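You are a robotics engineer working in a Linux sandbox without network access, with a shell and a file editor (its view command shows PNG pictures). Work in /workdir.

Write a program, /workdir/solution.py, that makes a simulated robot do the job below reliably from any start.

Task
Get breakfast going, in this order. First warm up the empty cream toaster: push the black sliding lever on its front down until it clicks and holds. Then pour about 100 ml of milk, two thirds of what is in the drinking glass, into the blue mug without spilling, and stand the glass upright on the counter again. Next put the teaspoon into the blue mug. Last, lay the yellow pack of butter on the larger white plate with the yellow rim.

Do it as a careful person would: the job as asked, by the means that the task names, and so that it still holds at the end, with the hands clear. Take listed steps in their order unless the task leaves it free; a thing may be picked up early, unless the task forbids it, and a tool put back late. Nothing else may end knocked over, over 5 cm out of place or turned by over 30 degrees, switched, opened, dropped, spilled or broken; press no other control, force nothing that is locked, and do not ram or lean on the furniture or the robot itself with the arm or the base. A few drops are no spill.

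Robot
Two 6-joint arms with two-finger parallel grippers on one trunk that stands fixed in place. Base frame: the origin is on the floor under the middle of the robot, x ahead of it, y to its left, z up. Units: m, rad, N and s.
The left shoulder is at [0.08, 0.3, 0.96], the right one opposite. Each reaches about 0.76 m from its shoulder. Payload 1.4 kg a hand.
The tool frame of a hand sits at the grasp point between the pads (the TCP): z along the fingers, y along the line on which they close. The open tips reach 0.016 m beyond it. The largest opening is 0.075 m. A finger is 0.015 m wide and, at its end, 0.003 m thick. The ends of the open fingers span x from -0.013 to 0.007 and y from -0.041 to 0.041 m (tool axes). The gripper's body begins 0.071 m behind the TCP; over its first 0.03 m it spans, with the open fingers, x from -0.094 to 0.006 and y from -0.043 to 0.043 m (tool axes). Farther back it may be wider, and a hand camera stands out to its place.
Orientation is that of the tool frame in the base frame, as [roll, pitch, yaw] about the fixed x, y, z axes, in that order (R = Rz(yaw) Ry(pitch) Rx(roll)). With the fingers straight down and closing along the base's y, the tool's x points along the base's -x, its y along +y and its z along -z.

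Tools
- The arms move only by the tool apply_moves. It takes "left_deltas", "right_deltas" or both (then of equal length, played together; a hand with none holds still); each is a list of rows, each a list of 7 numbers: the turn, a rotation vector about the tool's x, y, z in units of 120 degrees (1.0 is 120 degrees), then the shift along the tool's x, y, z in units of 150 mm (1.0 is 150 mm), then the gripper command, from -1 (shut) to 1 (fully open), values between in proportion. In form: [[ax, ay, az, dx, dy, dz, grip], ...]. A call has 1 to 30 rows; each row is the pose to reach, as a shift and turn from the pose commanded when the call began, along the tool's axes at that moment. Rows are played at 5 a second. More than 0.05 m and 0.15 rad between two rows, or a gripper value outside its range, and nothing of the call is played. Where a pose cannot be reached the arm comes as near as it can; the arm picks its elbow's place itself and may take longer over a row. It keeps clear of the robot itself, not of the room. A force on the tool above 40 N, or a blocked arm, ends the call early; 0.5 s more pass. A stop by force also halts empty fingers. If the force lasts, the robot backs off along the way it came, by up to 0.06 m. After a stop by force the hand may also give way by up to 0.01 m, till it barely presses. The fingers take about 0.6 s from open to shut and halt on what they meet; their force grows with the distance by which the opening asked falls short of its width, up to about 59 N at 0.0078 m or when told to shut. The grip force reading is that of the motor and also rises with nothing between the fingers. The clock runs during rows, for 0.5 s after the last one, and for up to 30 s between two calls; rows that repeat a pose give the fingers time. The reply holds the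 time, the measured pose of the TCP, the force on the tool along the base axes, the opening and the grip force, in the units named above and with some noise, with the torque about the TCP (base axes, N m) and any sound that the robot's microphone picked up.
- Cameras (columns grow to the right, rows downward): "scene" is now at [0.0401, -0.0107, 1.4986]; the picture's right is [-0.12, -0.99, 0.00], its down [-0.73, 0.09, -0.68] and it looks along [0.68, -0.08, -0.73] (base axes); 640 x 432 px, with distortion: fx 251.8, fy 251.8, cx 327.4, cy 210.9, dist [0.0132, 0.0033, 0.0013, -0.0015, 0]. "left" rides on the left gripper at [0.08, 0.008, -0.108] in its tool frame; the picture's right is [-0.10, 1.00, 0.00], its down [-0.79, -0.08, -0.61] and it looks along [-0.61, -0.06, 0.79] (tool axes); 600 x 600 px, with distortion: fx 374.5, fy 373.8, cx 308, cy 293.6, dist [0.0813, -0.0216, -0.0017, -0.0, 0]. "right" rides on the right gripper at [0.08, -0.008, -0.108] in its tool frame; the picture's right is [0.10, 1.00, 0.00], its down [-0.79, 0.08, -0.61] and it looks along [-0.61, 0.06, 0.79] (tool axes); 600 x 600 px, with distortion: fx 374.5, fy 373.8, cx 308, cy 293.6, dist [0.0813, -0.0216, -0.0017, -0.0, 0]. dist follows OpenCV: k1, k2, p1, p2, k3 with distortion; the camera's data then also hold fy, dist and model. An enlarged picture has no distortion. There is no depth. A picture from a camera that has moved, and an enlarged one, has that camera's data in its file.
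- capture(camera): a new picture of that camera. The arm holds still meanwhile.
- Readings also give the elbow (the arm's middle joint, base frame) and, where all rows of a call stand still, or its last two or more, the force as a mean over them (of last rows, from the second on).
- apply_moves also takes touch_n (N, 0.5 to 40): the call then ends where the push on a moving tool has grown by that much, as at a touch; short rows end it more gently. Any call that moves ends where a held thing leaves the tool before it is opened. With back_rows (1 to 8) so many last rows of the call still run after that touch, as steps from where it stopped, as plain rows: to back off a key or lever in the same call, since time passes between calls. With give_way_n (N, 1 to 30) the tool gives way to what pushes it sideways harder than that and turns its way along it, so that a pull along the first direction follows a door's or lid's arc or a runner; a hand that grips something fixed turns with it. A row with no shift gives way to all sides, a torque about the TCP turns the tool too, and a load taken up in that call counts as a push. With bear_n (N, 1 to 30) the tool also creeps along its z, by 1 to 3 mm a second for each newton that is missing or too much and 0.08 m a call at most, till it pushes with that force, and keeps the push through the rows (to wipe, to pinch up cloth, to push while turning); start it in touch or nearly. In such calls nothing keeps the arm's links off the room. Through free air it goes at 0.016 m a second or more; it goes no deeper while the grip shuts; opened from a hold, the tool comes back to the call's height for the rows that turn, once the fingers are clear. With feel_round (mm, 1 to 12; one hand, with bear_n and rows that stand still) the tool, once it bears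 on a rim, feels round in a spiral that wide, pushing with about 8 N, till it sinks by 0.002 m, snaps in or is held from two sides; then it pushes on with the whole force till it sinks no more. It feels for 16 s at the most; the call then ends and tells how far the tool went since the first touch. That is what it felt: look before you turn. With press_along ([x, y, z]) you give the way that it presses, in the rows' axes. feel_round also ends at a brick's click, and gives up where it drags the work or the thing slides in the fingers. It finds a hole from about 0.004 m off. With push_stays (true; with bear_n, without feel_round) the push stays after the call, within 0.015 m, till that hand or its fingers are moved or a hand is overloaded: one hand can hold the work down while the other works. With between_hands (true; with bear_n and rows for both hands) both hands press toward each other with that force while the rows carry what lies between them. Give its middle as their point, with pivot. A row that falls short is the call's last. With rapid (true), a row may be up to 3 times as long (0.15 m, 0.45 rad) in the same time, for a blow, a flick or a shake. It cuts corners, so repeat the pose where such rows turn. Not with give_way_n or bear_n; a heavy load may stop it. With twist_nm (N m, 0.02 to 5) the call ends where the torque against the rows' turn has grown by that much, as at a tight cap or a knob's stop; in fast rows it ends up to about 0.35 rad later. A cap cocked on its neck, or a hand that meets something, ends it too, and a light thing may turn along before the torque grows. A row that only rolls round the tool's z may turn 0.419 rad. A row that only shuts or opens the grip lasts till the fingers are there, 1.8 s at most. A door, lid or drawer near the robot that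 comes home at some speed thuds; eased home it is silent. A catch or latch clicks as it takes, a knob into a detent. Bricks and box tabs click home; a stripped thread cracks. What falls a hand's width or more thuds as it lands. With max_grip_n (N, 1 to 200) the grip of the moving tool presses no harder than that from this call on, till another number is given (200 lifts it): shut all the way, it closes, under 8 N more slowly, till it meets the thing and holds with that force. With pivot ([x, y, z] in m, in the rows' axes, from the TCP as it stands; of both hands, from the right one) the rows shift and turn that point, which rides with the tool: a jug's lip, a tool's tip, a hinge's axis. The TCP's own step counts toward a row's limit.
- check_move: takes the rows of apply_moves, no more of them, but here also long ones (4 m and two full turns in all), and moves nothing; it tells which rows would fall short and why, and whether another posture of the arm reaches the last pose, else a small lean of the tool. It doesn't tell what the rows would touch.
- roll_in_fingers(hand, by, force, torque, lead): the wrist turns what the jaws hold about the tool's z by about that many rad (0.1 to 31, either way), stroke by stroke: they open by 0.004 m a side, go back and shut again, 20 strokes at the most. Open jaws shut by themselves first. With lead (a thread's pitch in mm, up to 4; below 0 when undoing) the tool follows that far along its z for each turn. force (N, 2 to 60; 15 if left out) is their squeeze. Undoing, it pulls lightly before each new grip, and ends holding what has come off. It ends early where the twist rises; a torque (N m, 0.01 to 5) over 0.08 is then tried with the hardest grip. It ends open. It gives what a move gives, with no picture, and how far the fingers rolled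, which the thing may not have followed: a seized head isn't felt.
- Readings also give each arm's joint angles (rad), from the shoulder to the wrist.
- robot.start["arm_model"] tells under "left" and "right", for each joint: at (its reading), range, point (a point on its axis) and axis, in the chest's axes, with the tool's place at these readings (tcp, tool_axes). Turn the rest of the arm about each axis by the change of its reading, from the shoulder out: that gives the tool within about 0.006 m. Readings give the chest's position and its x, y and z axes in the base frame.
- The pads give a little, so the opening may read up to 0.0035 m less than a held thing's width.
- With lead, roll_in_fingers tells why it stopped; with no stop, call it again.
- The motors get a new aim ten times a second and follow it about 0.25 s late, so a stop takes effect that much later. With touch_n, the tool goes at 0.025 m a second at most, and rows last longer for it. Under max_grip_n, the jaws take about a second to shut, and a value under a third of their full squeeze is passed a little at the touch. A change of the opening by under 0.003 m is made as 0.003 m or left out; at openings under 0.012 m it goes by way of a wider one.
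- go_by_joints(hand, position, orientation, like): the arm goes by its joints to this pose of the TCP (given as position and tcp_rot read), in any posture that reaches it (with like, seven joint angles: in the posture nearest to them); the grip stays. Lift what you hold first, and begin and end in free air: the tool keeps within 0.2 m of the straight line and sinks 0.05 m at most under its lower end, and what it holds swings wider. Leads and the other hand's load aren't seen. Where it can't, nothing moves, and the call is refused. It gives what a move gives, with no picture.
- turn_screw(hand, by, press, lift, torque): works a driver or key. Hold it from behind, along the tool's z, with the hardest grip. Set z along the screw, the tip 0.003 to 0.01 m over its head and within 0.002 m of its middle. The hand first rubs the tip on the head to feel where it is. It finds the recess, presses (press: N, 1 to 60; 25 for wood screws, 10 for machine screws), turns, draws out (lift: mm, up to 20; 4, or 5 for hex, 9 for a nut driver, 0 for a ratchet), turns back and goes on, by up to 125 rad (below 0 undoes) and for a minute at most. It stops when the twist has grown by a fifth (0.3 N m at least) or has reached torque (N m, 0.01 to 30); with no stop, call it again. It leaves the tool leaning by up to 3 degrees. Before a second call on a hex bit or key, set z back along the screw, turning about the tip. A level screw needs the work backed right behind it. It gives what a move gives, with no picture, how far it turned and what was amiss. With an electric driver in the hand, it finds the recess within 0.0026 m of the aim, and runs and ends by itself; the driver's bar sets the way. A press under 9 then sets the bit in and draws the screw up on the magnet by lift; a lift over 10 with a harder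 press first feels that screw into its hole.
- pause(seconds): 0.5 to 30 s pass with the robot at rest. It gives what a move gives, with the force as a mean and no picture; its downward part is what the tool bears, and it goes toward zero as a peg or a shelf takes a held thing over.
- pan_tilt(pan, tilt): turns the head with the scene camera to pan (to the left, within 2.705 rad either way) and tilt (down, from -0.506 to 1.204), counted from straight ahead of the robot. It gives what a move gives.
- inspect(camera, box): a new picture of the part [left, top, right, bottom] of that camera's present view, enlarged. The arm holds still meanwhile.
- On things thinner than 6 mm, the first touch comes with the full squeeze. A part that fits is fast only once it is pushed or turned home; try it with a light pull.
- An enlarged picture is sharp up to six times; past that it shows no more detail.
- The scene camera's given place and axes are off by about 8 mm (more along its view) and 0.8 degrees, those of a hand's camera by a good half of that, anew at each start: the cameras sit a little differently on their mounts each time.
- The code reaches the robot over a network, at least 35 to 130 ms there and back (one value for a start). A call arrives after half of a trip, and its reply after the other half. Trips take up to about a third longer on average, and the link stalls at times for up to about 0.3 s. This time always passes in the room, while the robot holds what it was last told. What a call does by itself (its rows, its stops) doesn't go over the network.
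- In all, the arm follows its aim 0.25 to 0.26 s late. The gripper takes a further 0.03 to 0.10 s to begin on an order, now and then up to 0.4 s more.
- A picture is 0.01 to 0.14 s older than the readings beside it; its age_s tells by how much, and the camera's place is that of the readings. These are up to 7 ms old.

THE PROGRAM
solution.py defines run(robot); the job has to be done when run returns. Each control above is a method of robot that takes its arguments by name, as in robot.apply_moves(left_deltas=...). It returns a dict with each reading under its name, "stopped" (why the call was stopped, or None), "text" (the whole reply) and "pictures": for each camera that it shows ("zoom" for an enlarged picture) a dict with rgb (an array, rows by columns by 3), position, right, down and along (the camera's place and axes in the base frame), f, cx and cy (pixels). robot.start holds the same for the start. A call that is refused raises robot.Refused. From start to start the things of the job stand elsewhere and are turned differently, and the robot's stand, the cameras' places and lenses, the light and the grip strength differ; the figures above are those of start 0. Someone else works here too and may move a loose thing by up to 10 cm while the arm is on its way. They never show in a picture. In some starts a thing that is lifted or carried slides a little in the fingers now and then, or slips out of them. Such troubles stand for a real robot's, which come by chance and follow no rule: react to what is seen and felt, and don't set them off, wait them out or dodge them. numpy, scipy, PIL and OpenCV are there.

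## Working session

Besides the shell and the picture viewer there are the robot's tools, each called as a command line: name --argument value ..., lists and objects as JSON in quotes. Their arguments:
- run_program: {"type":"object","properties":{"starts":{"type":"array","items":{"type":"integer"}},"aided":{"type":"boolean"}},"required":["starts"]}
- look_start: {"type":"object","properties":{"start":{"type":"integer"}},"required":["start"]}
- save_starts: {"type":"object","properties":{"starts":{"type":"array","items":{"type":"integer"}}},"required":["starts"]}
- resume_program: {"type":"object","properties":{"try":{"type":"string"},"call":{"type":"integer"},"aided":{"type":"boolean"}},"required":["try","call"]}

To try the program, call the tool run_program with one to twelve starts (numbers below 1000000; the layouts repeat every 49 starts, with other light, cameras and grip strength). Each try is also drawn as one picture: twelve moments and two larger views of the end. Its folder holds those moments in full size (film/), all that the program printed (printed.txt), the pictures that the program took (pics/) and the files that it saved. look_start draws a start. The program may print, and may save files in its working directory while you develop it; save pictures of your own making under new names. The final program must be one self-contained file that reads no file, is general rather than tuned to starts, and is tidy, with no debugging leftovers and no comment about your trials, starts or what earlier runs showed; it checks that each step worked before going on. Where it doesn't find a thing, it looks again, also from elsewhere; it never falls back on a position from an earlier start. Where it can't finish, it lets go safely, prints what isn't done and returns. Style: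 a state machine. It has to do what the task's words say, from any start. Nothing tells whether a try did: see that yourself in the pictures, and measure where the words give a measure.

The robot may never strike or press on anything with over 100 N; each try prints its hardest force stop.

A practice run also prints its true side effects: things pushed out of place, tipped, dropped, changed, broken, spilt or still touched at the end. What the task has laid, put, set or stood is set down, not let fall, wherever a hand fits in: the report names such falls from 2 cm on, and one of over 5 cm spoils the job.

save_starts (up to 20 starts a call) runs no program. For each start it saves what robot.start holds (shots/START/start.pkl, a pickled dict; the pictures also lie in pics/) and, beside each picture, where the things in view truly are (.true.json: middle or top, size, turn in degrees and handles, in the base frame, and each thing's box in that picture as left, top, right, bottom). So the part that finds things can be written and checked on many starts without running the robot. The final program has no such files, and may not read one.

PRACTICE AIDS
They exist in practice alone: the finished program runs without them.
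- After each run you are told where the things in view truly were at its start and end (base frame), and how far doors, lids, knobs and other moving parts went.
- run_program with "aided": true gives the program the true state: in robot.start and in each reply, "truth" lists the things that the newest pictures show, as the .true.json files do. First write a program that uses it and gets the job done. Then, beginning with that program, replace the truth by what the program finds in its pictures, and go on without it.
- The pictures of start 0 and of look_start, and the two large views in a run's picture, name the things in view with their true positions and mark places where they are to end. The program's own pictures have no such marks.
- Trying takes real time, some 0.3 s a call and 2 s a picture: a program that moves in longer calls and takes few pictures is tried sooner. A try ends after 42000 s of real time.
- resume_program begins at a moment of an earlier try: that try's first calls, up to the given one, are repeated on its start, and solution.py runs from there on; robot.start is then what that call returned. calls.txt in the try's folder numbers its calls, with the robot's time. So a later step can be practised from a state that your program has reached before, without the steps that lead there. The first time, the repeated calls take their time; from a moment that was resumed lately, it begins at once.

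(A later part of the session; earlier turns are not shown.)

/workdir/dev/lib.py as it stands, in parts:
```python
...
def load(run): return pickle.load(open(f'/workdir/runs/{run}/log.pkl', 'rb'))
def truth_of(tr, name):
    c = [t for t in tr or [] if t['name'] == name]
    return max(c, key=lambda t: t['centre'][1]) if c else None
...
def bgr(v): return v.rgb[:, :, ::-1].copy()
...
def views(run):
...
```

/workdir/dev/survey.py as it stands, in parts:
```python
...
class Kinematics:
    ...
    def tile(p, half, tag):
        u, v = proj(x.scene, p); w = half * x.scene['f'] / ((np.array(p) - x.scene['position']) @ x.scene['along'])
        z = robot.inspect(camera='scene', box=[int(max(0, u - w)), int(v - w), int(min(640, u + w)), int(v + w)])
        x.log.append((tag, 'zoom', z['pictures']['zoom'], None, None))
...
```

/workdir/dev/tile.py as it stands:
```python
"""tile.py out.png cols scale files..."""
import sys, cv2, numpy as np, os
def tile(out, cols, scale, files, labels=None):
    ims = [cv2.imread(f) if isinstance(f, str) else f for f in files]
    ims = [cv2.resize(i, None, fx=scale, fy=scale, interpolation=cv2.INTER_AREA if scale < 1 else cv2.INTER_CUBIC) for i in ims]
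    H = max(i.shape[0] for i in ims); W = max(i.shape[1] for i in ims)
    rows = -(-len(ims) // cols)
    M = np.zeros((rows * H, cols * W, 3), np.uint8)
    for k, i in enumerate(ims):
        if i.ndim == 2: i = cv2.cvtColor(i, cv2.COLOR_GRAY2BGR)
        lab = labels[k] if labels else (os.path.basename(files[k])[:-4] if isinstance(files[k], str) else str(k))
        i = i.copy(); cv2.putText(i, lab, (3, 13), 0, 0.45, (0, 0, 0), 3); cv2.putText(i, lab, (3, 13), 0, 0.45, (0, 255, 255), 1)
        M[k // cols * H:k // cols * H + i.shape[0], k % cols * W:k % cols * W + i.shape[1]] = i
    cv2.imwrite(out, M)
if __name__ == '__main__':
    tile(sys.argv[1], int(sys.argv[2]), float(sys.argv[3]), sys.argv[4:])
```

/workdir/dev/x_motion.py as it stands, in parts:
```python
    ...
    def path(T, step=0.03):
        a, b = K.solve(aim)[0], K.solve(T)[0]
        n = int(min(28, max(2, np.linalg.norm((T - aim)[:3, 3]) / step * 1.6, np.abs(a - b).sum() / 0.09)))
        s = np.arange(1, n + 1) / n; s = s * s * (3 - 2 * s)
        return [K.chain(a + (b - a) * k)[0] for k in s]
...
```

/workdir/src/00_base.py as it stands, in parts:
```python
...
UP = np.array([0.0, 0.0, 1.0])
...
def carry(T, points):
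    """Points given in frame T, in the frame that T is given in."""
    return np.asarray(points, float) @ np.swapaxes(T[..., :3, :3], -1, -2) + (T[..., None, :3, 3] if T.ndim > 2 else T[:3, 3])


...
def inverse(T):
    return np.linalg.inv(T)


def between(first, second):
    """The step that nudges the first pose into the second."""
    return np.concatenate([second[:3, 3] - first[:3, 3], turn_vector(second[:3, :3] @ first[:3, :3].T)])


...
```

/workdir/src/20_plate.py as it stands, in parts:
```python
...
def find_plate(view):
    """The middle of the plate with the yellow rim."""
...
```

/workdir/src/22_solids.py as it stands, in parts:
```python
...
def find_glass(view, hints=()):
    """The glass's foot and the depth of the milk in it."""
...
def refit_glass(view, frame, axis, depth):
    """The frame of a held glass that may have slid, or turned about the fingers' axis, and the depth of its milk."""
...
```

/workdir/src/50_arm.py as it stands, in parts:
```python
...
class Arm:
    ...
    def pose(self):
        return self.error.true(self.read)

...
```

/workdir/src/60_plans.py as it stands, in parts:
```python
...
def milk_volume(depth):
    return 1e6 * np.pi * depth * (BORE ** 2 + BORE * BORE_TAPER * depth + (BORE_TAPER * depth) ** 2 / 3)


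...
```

View /workdir/runs/012_start2/film.png

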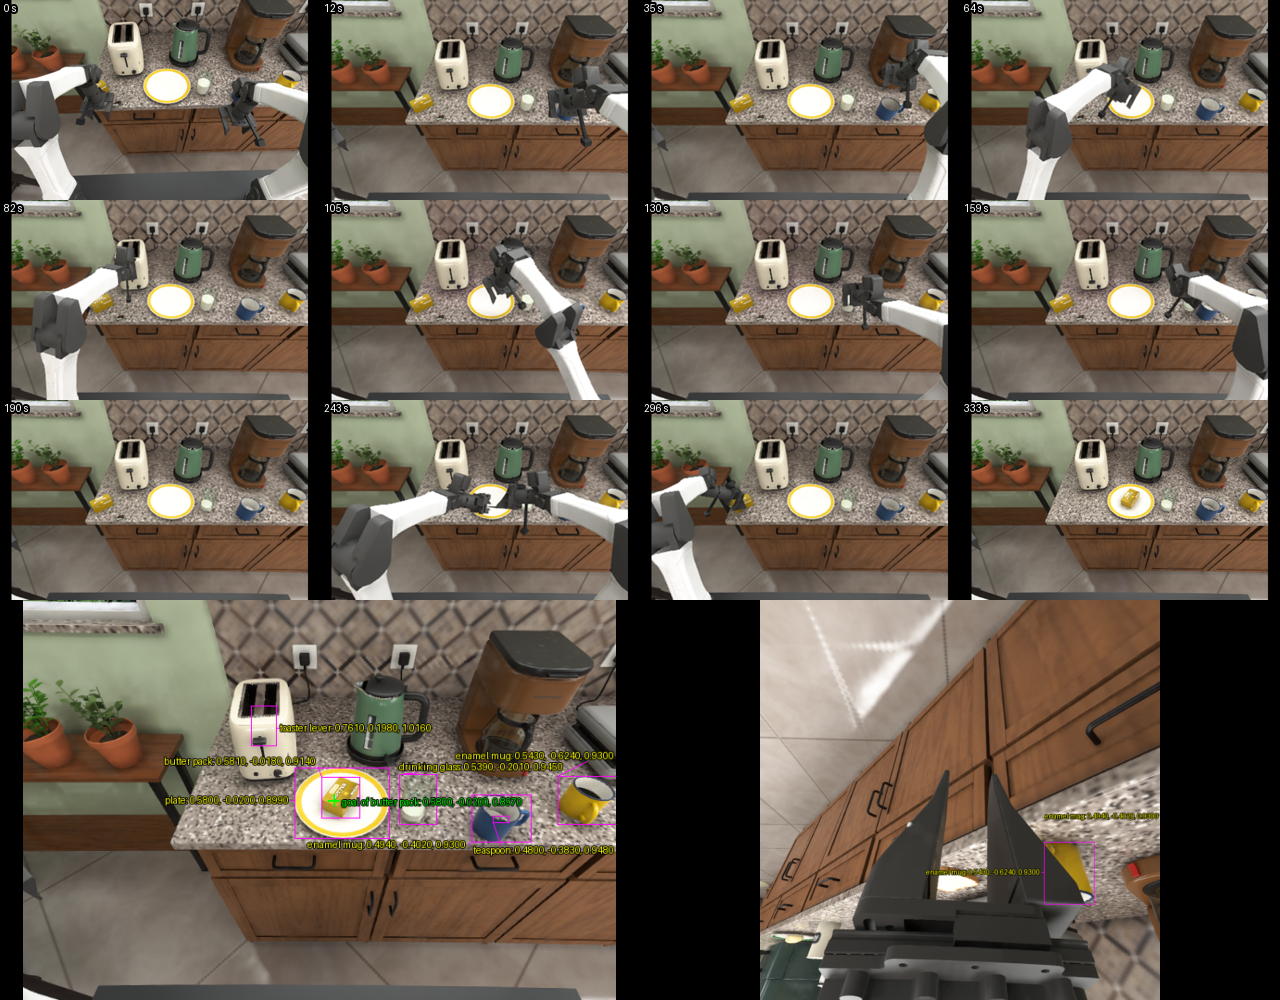

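```bash
cd /workdir && cat > /tmp/t15.py <<'E'
import sys; sys.path.insert(0,'/workdir/dev')
from lib import *
for s in ('1','10','51','5'):
    L=views(s); p=find_plate(L[1]['view']); 
    idx=[i for i,e in enumerate(L) if e['by']=='weigh_glass']; off=None
    for i in idx:
        e=L[i]; t=truth_of(e['truth'],'drinking glass')
        if t is None: print(s,i,'no truth'); continue
        c=np.array(t['centre'])
        if off is None:
            g=find_glass(L[idx[0]-3]['view']); off=g[0]+0.055*UP-c; f0=inverse(e['pose'])@pose(g[0])
        loc=carry(inverse(e['pose']),c+off)
        o=[]
        for d in (0.056,0.021):
            r=refit_glass(e['view'],e['pose']@f0,e['pose'][:3,1],d)
            o.append('none' if r is None else '%s %.0fml %.2f'%(np.round(1000*between(e['pose']@f0,r[0])),milk_volume(r[1]),r[2]))
        print(s,i,e['located'],'true in hand',np.round(1000*(loc-carry(f0,(0,0,0.055)))),*o)
print(t)
E
python3 /tmp/t15.py
```

```text
1 17 True true in hand [-0. -0. -0.] [ -0.  -0.   0.   2. -12.   0.] 150ml 0.98 [-0. -0.  0.  1. -8.  0.] 104ml 0.70
1 18 True true in hand [ 0. -1.  0.] [  1.  -1.   0.   2. -17.  -0.] 150ml 0.98 [  1.  -1.   0.   2. -19.  -0.] 111ml 0.72
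1 20 True true in hand [-1. -0.  0.] [ -0.  -1.   0. -10.  -6.   0.] 151ml 0.92 [ -0.  -1.   0. -12.  -7.   0.] 125ml 0.69
1 25 True true in hand [-2. -1.  3.] [  3.  -7.   0. -79. -46.   1.] 64ml 0.89 [  3.  -7.   0. -79. -46.   1.] 64ml 0.88
1 26 True true in hand [-2. -1.  3.] [  3.  -7.   0. -77. -45.   0.] 64ml 0.89 [  3.  -7.   0. -80. -46.   1.] 64ml 0.89
1 28 True true in hand [-2. -1.  3.] [  3.  -7.  -0. -76. -45.   1.] 64ml 0.85 [  3.  -7.  -0. -81. -47.   1.] 64ml 0.86
1 33 True true in hand [-2. -1.  3.] [  3.  -7.  -0. -81. -47.   1.] 62ml 0.92 [  3.  -7.  -0. -84. -48.   1.] 62ml 0.93
1 34 True true in hand [-5.  0.  2.] [  14.    1.    3.   21. -171.    1.] 62ml 0.83 [  14.    1.    3.   21. -170.    1.] 62ml 0.86
10 17 True true in hand [-0. -0. -0.] [-0.  0.  0. -0. -3. -0.] 151ml 0.99 [-0.  0.  0. -0. -3. -0.] 124ml 0.75
10 18 True true in hand [-0. -0.  0.] [  1.   0.  -0.  -1. -10.   0.] 151ml 0.97 [  1.   0.  -0.  -1. -11.   0.] 123ml 0.75
10 20 True true in hand [-1.  1.  2.] [ 1. -0. -0.  7.  4.  0.] 152ml 0.93 [ 1. -0. -0.  6.  3.  0.] 124ml 0.73
10 25 True true in hand [-3. -0.  4.] [  5.  -7.   0. -63. -37.  -1.] 73ml 0.95 [  5.  -7.   0. -66. -39.  -1.] 73ml 0.95
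10 26 True true in hand [-4. -0.  4.] [  5.  -7.   0. -64. -37.  -1.] 73ml 0.95 [  5.  -7.   0. -63. -37.  -1.] 73ml 0.96
10 28 True true in hand [-3.  0.  4.] [  5.  -7.  -0. -59. -35.   0.] 73ml 0.95 [  5.  -7.  -0. -58. -34.   0.] 73ml 0.95
10 33 True true in hand [-3.  0.  5.] [  5.  -7.  -0. -60. -34.  -0.] 59ml 0.93 [  5.  -7.  -0. -60. -35.  -0.] 59ml 0.93
10 34 True true in hand [-2.  0.  4.] [  8.  -0.  -0.  -5. -65.  -0.] 56ml 0.88 [  8.  -0.  -0.  -5. -65.  -0.] 56ml 0.89Traceback (most recent call last):
  File "/tmp/t15.py", line 11, in <module>
    g=find_glass(L[idx[0]-3]['view']); off=g[0]+0.055*UP-c; f0=inverse(e['pose'])@pose(g[0])
                                           ~^^^
TypeError: 'NoneType' object is not subscriptable
```

```bash
cd /workdir && cat > dev/after.py <<'E'
"""after.py starts: the mug zoom at the pour and after it"""
from lib import *
ims=[];names=[]
for s in sys.argv[1:]:
    L=views(s); k=[i for i,e in enumerate(L) if e['by']=='pour_milk' and e['cam']=='zoom']
    j=[i for i,e in enumerate(L) if e['by']=='set_down'][0]; z=[i for i,e in enumerate(L) if i>j and e['cam']=='zoom'][:2]
    for i in k[:1]+z[1:]: ims.append(bgr(L[i]['view'])); names.append('%s:%d'%(s,i))
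tile('/tmp/a.png',4,0.62,ims,names)
E
python3 dev/after.py 1 2 4 5 6 7 51 10
```

```text
(no output)
```

View /tmp/a.png

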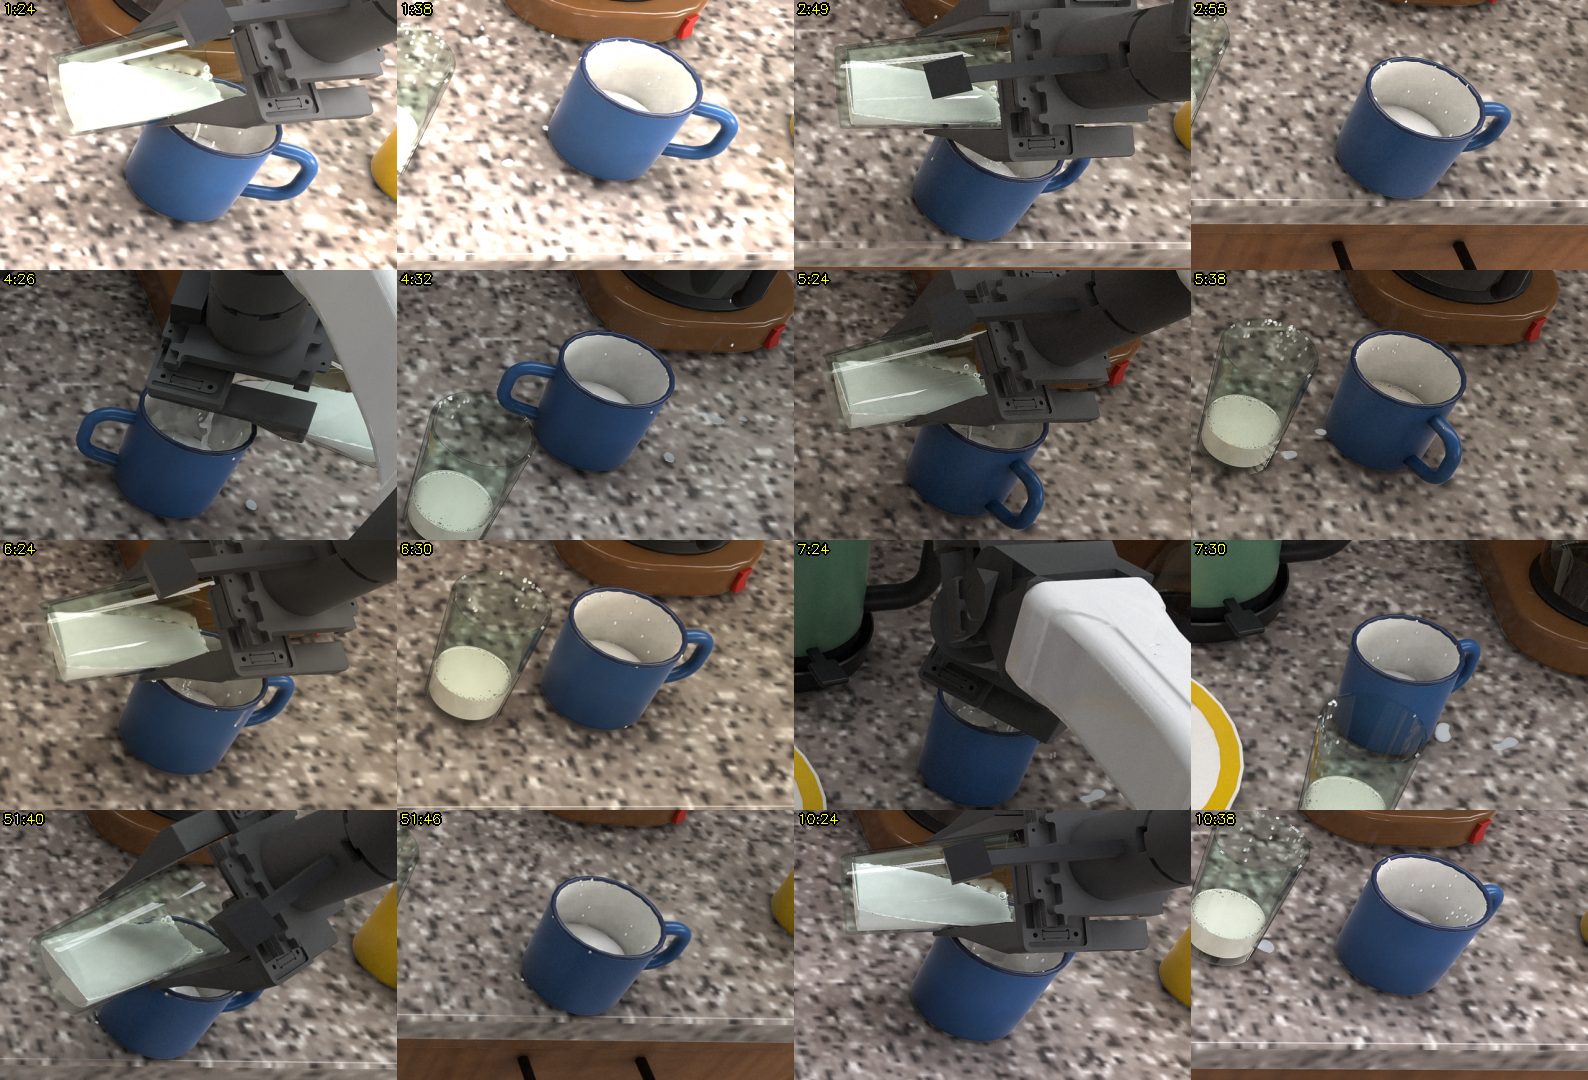

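```bash
cd /workdir && cat > dev/moves.py <<'E'
"""moves.py starts: where things truly were along a run (aided), when that changed"""
from lib import *
for s in sys.argv[1:]:
    L=views(s); o=[]
    for n in ('teaspoon','butter pack','drinking glass','enamel mug','plate'):
        last=None; k=0
        for i,e in enumerate(L):
            t=truth_of(e['truth'],n)
            if t is None or (n=='enamel mug' and abs(t['yaw']-160)<.6 and t['centre'][1]<-0.55) or (n=='plate' and t['centre'][1]<-0.3): continue
            c=np.array(t['centre'])
            if last is not None and np.linalg.norm(c-last)>0.004 and abs(c[2]-z0)<0.003 and abs(last[2]-z0)<0.003: o.append('%s@%d:%s %s'%(n[:6],i,e['by'],np.round(1000*(c-last))[:2]))
            if last is None: z0=c[2]
            last=c
    print(s,*o)
E
python3 dev/moves.py 1 2 4 5 6 7 51 10; python3 - <<'E'
import sys; sys.path.insert(0,'/workdir/dev')
from lib import *
for run,n in (('006_start4','teaspoon'),('007_start51','butter pack')):
    for tag,cam,c,tr,r in load(run):
        t=truth_of(tr,n)
        if t and cam=='left': print(run,tag,t['centre'],t['yaw'],np.round(r['left_position'],3),r.get('time_s'))
E
```

```text
1 teaspo@47:glance [ 4. -5.]
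2
4
5
6
7
51
10
006_start4 plate [0.509, 0.175, 0.897] 174.0 [0.466 0.014 1.015] 11.4
006_start4 plate shut [0.509, 0.175, 0.897] 174.0 [0.465 0.012 1.006] 12.8
006_start4 lever55 [0.509, 0.175, 0.897] 174.0 [0.502 0.172 1.117] 15.2
006_start4 lever38 [0.509, 0.175, 0.897] 174.0 [0.61  0.144 1.096] 17.2
006_start4 spoon70 [0.509, 0.175, 0.897] 174.0 [0.474 0.186 1.004] 19.4
006_start4 spoon60 [0.565, 0.219, 0.897] 173.0 [0.479 0.183 0.949] 21.0
006_start4 butter60 [0.565, 0.219, 0.897] 173.0 [0.477 0.309 1.01 ] 23.0
006_start4 butter50 [0.565, 0.219, 0.897] 173.0 [0.493 0.308 0.988] 24.6
007_start51 plate [0.549, 0.338, 0.91] -52.0 [0.5   0.032 0.982] 12.1
007_start51 lever60 [0.549, 0.338, 0.91] -52.0 [0.571 0.2   1.091] 14.7
007_start51 lever38 [0.549, 0.338, 0.91] -52.0 [0.61  0.192 1.09 ] 16.5
007_start51 spoon far [0.549, 0.338, 0.91] -52.0 [0.459 0.201 1.016] 19.0
007_start51 spoon near [0.549, 0.338, 0.91] -52.0 [0.476 0.195 0.965] 20.8
007_start51 butter far [0.549, 0.338, 0.91] -52.0 [0.485 0.331 1.046] 23.0
007_start51 butter near [0.574, 0.241, 0.91] -52.0 [0.506 0.335 0.98 ] 24.7
```

```bash
cd /workdir; ls; wc -l src/*
```

```text
dev
pics
runs
shots
solution.py
src
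start0
  124 src/00_base.py
  198 src/10_view.py
   42 src/20_plate.py
   64 src/21_spoon.py
  174 src/22_solids.py
   46 src/23_toaster.py
   99 src/30_kin.py
  107 src/40_room.py
  226 src/50_arm.py
  246 src/60_plans.py
  450 src/70_job.py
 1776 total
```

```bash
cd /workdir; cat src/00_base.py src/10_view.py src/20_plate.py
```

```text
import cv2
import numpy as np
from scipy import ndimage, optimize
from scipy.spatial import distance
from scipy.spatial.transform import Rotation

# ---------------------------------------------------------------- sizes of the things (m)
COUNTER = 0.89
PLATE_RADIUS, PLATE_FLOOR = 0.125, 0.007
RING_RADIUS, RING_HEIGHT = 0.1137, 0.0137
MUG_RADIUS, MUG_HEIGHT, MUG_FLOOR = 0.041, 0.080, 0.005
GLASS_HEIGHT, GLASS_RADIUS = 0.110, 0.034
GLASS_FLOOR, BORE, BORE_TAPER = 0.008, 0.0281, 0.044  # the inside: its floor's height, its radius there, its widening
BUTTER = np.array([0.100, 0.062, 0.040])
SPOON_HANDLE = np.array([[-0.069, 0.0020, 0.0032], [-0.060, 0.0012, 0.0042], [-0.040, 0.0024, 0.0037],  # along, height, half width
                         [-0.015, 0.0076, 0.0025], [0.010, 0.0116, 0.0020], [0.023, 0.0117, 0.0020]])
SPOON_BOWL = np.array([0.0468, 0.0097, 0.0137, 0.0218])  # along, height, half width, half length
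SPOON_TIP = np.array([0.0686, 0.0, 0.0097])
TOASTER = np.array([0.27, 0.17, 0.19])
LEVER_TRAVEL, LEVER_TOP, LEVER_OUT = 0.076, 0.160, 0.022
OPEN, PINCH = 0.075, 0.024
FINGER = np.array([[0.016, 0.005, -0.009, 0.003], [0.0, 0.007, -0.020, 0.005], [-0.013, 0.007, -0.029, 0.008],  # z, both x, thickness
                   [-0.035, 0.008, -0.043, 0.018], [-0.055, 0.009, -0.060, 0.028], [-0.067, 0.009, -0.090, 0.030]])
RAIL = np.array([[x, y, z] for x in (0.01, -0.094) for y in (-0.07, 0.07) for z in (-0.062, -0.105)])
TIP = np.array([0.004, 0.0, 0.016])  # the corner of the fingers' ends that is nearest to the camera
UP = np.array([0.0, 0.0, 1.0])


class Trouble(Exception):
    """A step did not work."""


# ---------------------------------------------------------------- geometry
def unit(v):
    v = np.asarray(v, float)
    return v / np.linalg.norm(v, axis=-1, keepdims=True)


def turn(vector):
    return Rotation.from_rotvec(np.asarray(vector, float)).as_matrix()


def turn_vector(R):
    return Rotation.from_matrix(R).as_rotvec()


def pose(position=(0, 0, 0), R=np.eye(3)):
    position, R = np.asarray(position, float), np.asarray(R)
    T = np.zeros(np.broadcast_shapes(position.shape[:-1], R.shape[:-2]) + (4, 4))
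    T[..., :3, :3], T[..., :3, 3], T[..., 3, 3] = R, position, 1
    return T


def carry(T, points):
    """Points given in frame T, in the frame that T is given in."""
    return np.asarray(points, float) @ np.swapaxes(T[..., :3, :3], -1, -2) + (T[..., None, :3, 3] if T.ndim > 2 else T[:3, 3])


def nudged(T, step):
    """T shifted by step[:3] and turned about its origin by step[3:], both in base axes."""
    return pose(T[:3, 3] + step[:3], turn(step[3:]) @ T[:3, :3])


def shifted(T, shift):
    return pose(shift) @ T


def inverse(T):
    return np.linalg.inv(T)


def between(first, second):
    """The step that nudges the first pose into the second."""
    return np.concatenate([second[:3, 3] - first[:3, 3], turn_vector(second[:3, :3] @ first[:3, :3].T)])


def combinations(*choices):
    """Each choice as a flat array, over all their combinations."""
    return [grid.ravel() for grid in np.meshgrid(*choices, indexing="ij")]


def degrees(first, last, step):
    return np.radians(np.arange(first, last + step / 2, step))


def heading(angle):
    return np.stack([np.cos(angle), np.sin(angle), np.zeros_like(angle)], -1)


def bearing(v):
    return np.arctan2(v[..., 1], v[..., 0])


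def wrap(angle):
    return (angle + np.pi) % (2 * np.pi) - np.pi


def on_counter(xy, height=0.0):
    return np.array([xy[0], xy[1], COUNTER + height])


def lying(x, height=0.0):
    """A level frame from its place and bearing."""
    return pose(on_counter(x, height), turn(UP * x[2]))


def simplex(cost, x, steps):
    corners = np.asarray(x, float) + np.vstack([np.zeros(len(x)), np.diag(steps)])
    return optimize.minimize(cost, x, method="Nelder-Mead", options=dict(initial_simplex=corners, xatol=1e-4, fatol=1e-3))


def circle(radius, height=0.0, count=72):
    return radius * heading(np.arange(count) * 2 * np.pi / count) + height * UP


def tool_axes(azimuth, dip, roll=0.0):
    """Fingers point toward azimuth and dip below the level; without roll the camera is on the lower side."""
    azimuth, dip, roll = np.broadcast_arrays(*(np.asarray(a, float) for a in (azimuth, dip, roll)))
    z = heading(azimuth) * np.cos(dip)[..., None] - UP * np.sin(dip)[..., None]
    y = heading(azimuth + np.pi / 2)
    x = np.cross(y, z)
    c, s = np.cos(roll)[..., None], np.sin(roll)[..., None]
    return np.stack([c * x + s * y, c * y - s * x, z], -1)


# ---------------------------------------------------------------- pictures
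class View:
    """A picture without distortion, and the pose of its camera."""

    def __init__(self, picture):
        self.K = np.array([[picture["f"], 0, picture["cx"]], [0, picture.get("fy", picture["f"]), picture["cy"]], [0, 0, 1.0]])
        self.rgb = np.ascontiguousarray(picture["rgb"][..., :3])
        self.free = np.ones(self.rgb.shape[:2], bool)
        if "dist" in picture:
            size = self.rgb.shape[1::-1]
            maps = cv2.initUndistortRectifyMap(self.K, np.array(picture["dist"], float), None, self.K, size, cv2.CV_32FC1)
            self.rgb = cv2.remap(self.rgb, *maps, cv2.INTER_CUBIC, borderMode=cv2.BORDER_REPLICATE)
            self.free = cv2.remap(self.free.astype(np.uint8), *maps, cv2.INTER_NEAREST) > 0
        axes = np.column_stack([picture[k] for k in ("right", "down", "along")])
        self.T = pose(picture["position"], Rotation.from_matrix(axes).as_matrix())
        self.grey = cv2.cvtColor(self.rgb, cv2.COLOR_RGB2GRAY).astype(np.float32)

    @property
    def eye(self):
        return self.T[:3, 3]

    def project(self, points, T=None):
        T = self.T if T is None else T
        local = (np.asarray(points, float) - T[:3, 3]) @ T[:3, :3]
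        return (local @ self.K.T)[..., :2] / np.maximum(local[..., 2:], 1e-4)

    def rays(self, pixels):
        pixels = np.asarray(pixels, float)
        flat = (pixels - self.K[:2, 2]) / np.diag(self.K)[:2]
        return unit(np.concatenate([flat, np.ones_like(flat[..., :1])], -1) @ self.T[:3, :3].T)

    def drop(self, pixels, height=0.0):
        """Where the pixels' rays meet the level plane at this height over the counter."""
        rays = self.rays(pixels)
        return self.eye + rays * (COUNTER + height - self.eye[2]) / np.minimum(rays[..., 2:], -1e-3)

    def pixel_size(self, point):
        return (np.asarray(point) - self.eye) @ self.T[:3, 2] / self.K[0, 0]

    def shows(self, pixels):
        return sample(self.free.astype(np.float32), pixels) > 0.99

    def silhouette(self, points, grow=0):
        """The pixels that a convex solid covers."""
        points = points[(points - self.eye) @ self.T[:3, 2] > 0.005]
        mask = np.zeros(self.free.shape, np.uint8)
        if len(points) > 2:
            cv2.fillConvexPoly(mask, cv2.convexHull(np.int32(self.project(points).clip(-2e4, 2e4))), 1)
        return cv2.dilate(mask, np.ones((2 * grow + 1,) * 2)) > 0

    def hide(self, parts, grow):
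        for part in parts:
            self.free &= ~self.silhouette(part, grow)

    def tint(self, name):
        """How yellow or blue each pixel is, whatever the brightness."""
        r, g, b = np.moveaxis(cv2.GaussianBlur(self.rgb.astype(np.float32), (0, 0), 0.8), -1, 0)
        lead = np.minimum(r, 1.3 * g) - b - 1.5 * np.maximum(r - 1.45 * g, 0) if name == "yellow" else b - r
        return lead / (np.maximum(np.maximum(r, g), b) + 12)


def sample(image, pixels):
    """The image's values at these (column, row) places; 0 outside."""
    pixels = np.asarray(pixels, np.float32)
    flat = np.clip(pixels.reshape(-1, 2), -1e4, 1e4)
    flat = np.concatenate([flat, np.zeros((-len(flat) % 1024, 2), np.float32)]).reshape(-1, 1024, 2)
    values = cv2.remap(image, flat, None, cv2.INTER_LINEAR).reshape((-1,) + image.shape[2:])
    return values[:pixels.size // 2].reshape(pixels.shape[:-1] + image.shape[2:])


def blur(image, sigma):
    return cv2.GaussianBlur(image, (0, 0), sigma)


def blobs(mask, least):
    """The mask's connected parts of at least so many pixels, largest first."""
    count, labels, stats, _ = cv2.connectedComponentsWithStats(mask.astype(np.uint8))
    order = 1 + np.argsort(-stats[1:, cv2.CC_STAT_AREA])
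    return [labels == k for k in order[:12] if stats[k, cv2.CC_STAT_AREA] >= least]


def pixels_of(mask):
    return np.argwhere(mask)[:, ::-1].astype(float)


class Grid:
    """A raster over a rectangle of the counter: rows along x, columns along y."""

    def __init__(self, low, high, cell):
        self.low, self.cell = np.array(low, float), cell
        self.shape = tuple(np.round((np.array(high) - low) / cell).astype(int))

    def place(self, cells, height=0.0):
        xy = self.low + np.asarray(cells, float) * self.cell
        return np.concatenate([xy, np.full(xy.shape[:-1] + (1,), COUNTER + height)], -1)

    def points(self, height=0.0):
        return self.place(np.moveaxis(np.indices(self.shape), 0, -1), height)

    def draw(self, view, image, height=0.0):
        """The image of a view as seen from above, and where that is valid."""
        pixels = view.project(self.points(height))
        return sample(image, pixels), view.shows(pixels)


# ---------------------------------------------------------------- the counter's pattern as a map
def speckle(grey, valid):
    weight = valid.astype(np.float32)
    mean = lambda image, sigma: blur(image * weight, sigma) / (blur(weight, sigma) + 1e-4)
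    detail = mean(grey, 0.8) - mean(grey, 5)
    return weight * detail / np.sqrt(mean(detail ** 2, 8) + 9)


class CounterMap:
    """The stone's pattern as the head sees it; a hand's camera finds its true pose against it."""

    PATCH = 16

    def __init__(self, views):
        self.grid = Grid((0.34, -0.80), (0.95, 0.65), 0.001)
        grey, best = np.zeros(self.grid.shape, np.float32), np.zeros(self.grid.shape)
        for view in views:
            layer, valid = self.grid.draw(view, view.grey)
            rank = ndimage.distance_transform_edt(valid)
            grey[rank > best] = layer[rank > best]
            best = np.maximum(best, rank)
        self.pattern = speckle(grey, best > 0)
        rough = (blur(np.abs(self.pattern), 2) > 0.35).astype(np.float32)
        self.stony = cv2.blur(rough, (2 * self.PATCH,) * 2) > 0.85
        self.stone = cv2.morphologyEx((cv2.blur(rough, (9, 9)) > 0.7).astype(np.float32), cv2.MORPH_OPEN, np.ones((21, 21)))
        self.eye = views[0].eye

    def bare(self, points):
        """Whether the head saw plain stone at these points."""
        return sample(self.stone, (points[..., 1::-1] - self.grid.low[::-1]) / self.grid.cell) > 0.5

    def matches(self, view, reach, least):
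        """Points of the map and the pixels that show them."""
        low = np.maximum(view.eye[:2] - 0.45, self.grid.low)
        corner = np.round((low - self.grid.low) / self.grid.cell).astype(int)
        end = np.minimum(corner + 900, self.grid.shape)
        part = Grid(self.grid.place(corner)[:2], self.grid.place(end)[:2], self.grid.cell)
        height = view.eye[2] - COUNTER
        layer, valid = part.draw(view, blur(view.grey, max(0.5, 0.12 / max(height, 0.05))))
        valid &= np.linalg.norm(part.points() - view.eye, axis=-1) < 5 * height
        seen, n = speckle(layer, valid), self.PATCH
        whole = cv2.erode(valid.astype(np.uint8), np.ones((2 * n + 1,) * 2), borderValue=0)
        whole &= self.stony[corner[0]:end[0], corner[1]:end[1]]
        stride = int(np.clip(np.sqrt(whole.sum() / 200), 6, 30))
        padded = np.pad(self.pattern, reach + n)
        found = []
        for i, j in np.argwhere(whole[::stride, ::stride]) * stride:
            patch = seen[i - n:i + n + 1, j - n:j + n + 1]
            a, b = corner + (i, j)
            window = padded[a:a + 2 * (reach + n) + 1, b:b + 2 * (reach + n) + 1]
            score = cv2.matchTemplate(window, patch, cv2.TM_CCOEFF_NORMED)
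            _, top, _, (v, u) = cv2.minMaxLoc(score)
            if top < least or patch.std() < 0.6 or min(u, v) < 1 or max(u, v) > 2 * reach - 1:
                continue
            fine = [0.5 * (p - q) / min(p + q - 2 * top, -1e-6) for p, q in ((score[u - 1, v], score[u + 1, v]), (score[u, v - 1], score[u, v + 1]))]
            found.append([i, j, i + u - reach + fine[0], j + v - reach + fine[1]])
        found = np.array(found).reshape(-1, 4)
        return part.place(found[:, 2:]), view.project(part.place(found[:, :2]))

    def locate(self, view):
        """Corrects the view's pose; tells whether the pattern was recognised."""
        first = view.T

        def misfit(step, points, pixels):
            view.T = nudged(first, step)
            miss = (view.drop(pixels) - points)[:, :2] * (view.eye[2] - COUNTER) / np.linalg.norm(points - view.eye, axis=1)[:, None]
            return np.concatenate([miss.ravel() / 0.0004, step[:3] / 0.02, step[3:] / 0.08])

        def settle(step):
            for reach, least in ((50, 0.42), (20, 0.42), (8, 0.45), (4, 0.5)):
                view.T = nudged(first, step)
                points, pixels = self.matches(view, reach, least)
                if len(points) < 8:
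                    return None
                seen = view.drop(pixels)[:, :2] * 1000
                good = cv2.estimateAffine2D(seen, points[:, :2] * 1000, ransacReprojThreshold=1.2 + reach / 12)[1].ravel() > 0
                if good.sum() < 7:
                    return None
                step = optimize.least_squares(misfit, step, args=(points[good], pixels[good]), loss="soft_l1", x_scale=0.01).x
            good = np.hypot(*misfit(step, points, pixels)[:-6].reshape(-1, 2).T) < 2.5
            if good.sum() < max(20, 0.6 * len(good)) or np.linalg.norm(step[:3]) > 0.08 or np.linalg.norm(step[3:]) > 0.2:
                return None
            return step if np.linalg.eigvalsh(np.cov(points[good, :2].T))[0] > 0.012 ** 2 else None

        for axis, lean in ((0, 0), (0, 0.06), (0, -0.06), (2, 0.06), (2, -0.06)):
            step = settle(np.concatenate([np.zeros(3), lean * first[:3, axis]]))
            if step is not None:
                view.T = nudged(first, step)
                return True
        view.T = first
        return False


# ---------------------------------------------------------------- finding things
def ring_points(view, centre):
    """Pixels along the middle of the plate's yellow ring."""
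    tint, radii = view.tint("yellow"), RING_RADIUS + np.linspace(-0.022, 0.022, 45)
    pixels = view.project(np.stack([circle(r, RING_HEIGHT, 96) for r in radii], 1) + on_counter(centre))
    weight = (sample(tint, pixels) - 0.3).clip(0, 0.15) / 0.15
    width = weight.sum(1)
    good = view.shows(pixels).all(1) & (width > 8) & (width < 26) & (weight[:, [0, -1]].sum(1) == 0)
    return (pixels * weight[..., None]).sum(1)[good] / width[good, None]


def find_plate(view):
    """The middle of the plate with the yellow rim."""
    grid = Grid((0.25, -0.9), (1.0, 0.8), 0.004)
    yellow = (grid.draw(view, view.tint("yellow"), RING_HEIGHT)[0] > 0.35).astype(np.float32)
    radius = np.hypot(*(np.indices((71, 71)) - 35)) * grid.cell
    ring, inside = np.abs(radius - RING_RADIUS) < 0.005, radius < RING_RADIUS - 0.018
    score = cv2.filter2D(yellow, -1, ring / ring.sum() - inside / inside.sum(), borderType=cv2.BORDER_CONSTANT)
    if score.max() < 0.4:
        return None
    centre = grid.place(np.unravel_index(score.argmax(), score.shape))[:2]
    points = view.drop(ring_points(view, centre), RING_HEIGHT)[:, :2]
    if len(points) < 25:
        return None
    misfit = lambda c: np.linalg.norm(points - c, axis=1) - RING_RADIUS
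    return on_counter(optimize.least_squares(misfit, centre, loss="soft_l1", f_scale=0.001).x)


def seat_head(view, plate):
    """The step that corrects the head camera's tilt and height, so that the plate's ring is round and true to size."""
    first, pixels = view.T, ring_points(view, plate)

    def misfit(x):
        view.T = nudged(first, np.array([0, 0, *x[2:], 0]))
        miss = np.linalg.norm(view.drop(pixels, RING_HEIGHT)[:, :2] - x[:2], axis=1) - RING_RADIUS
        return np.concatenate([miss / 0.0006, x[2:] / [0.008, 0.012, 0.012]])

    x = optimize.least_squares(misfit, [*plate[:2], 0, 0, 0], loss="soft_l1", x_scale=0.01).x
    view.T = first
    return np.array([0, 0, *x[2:], 0])
```

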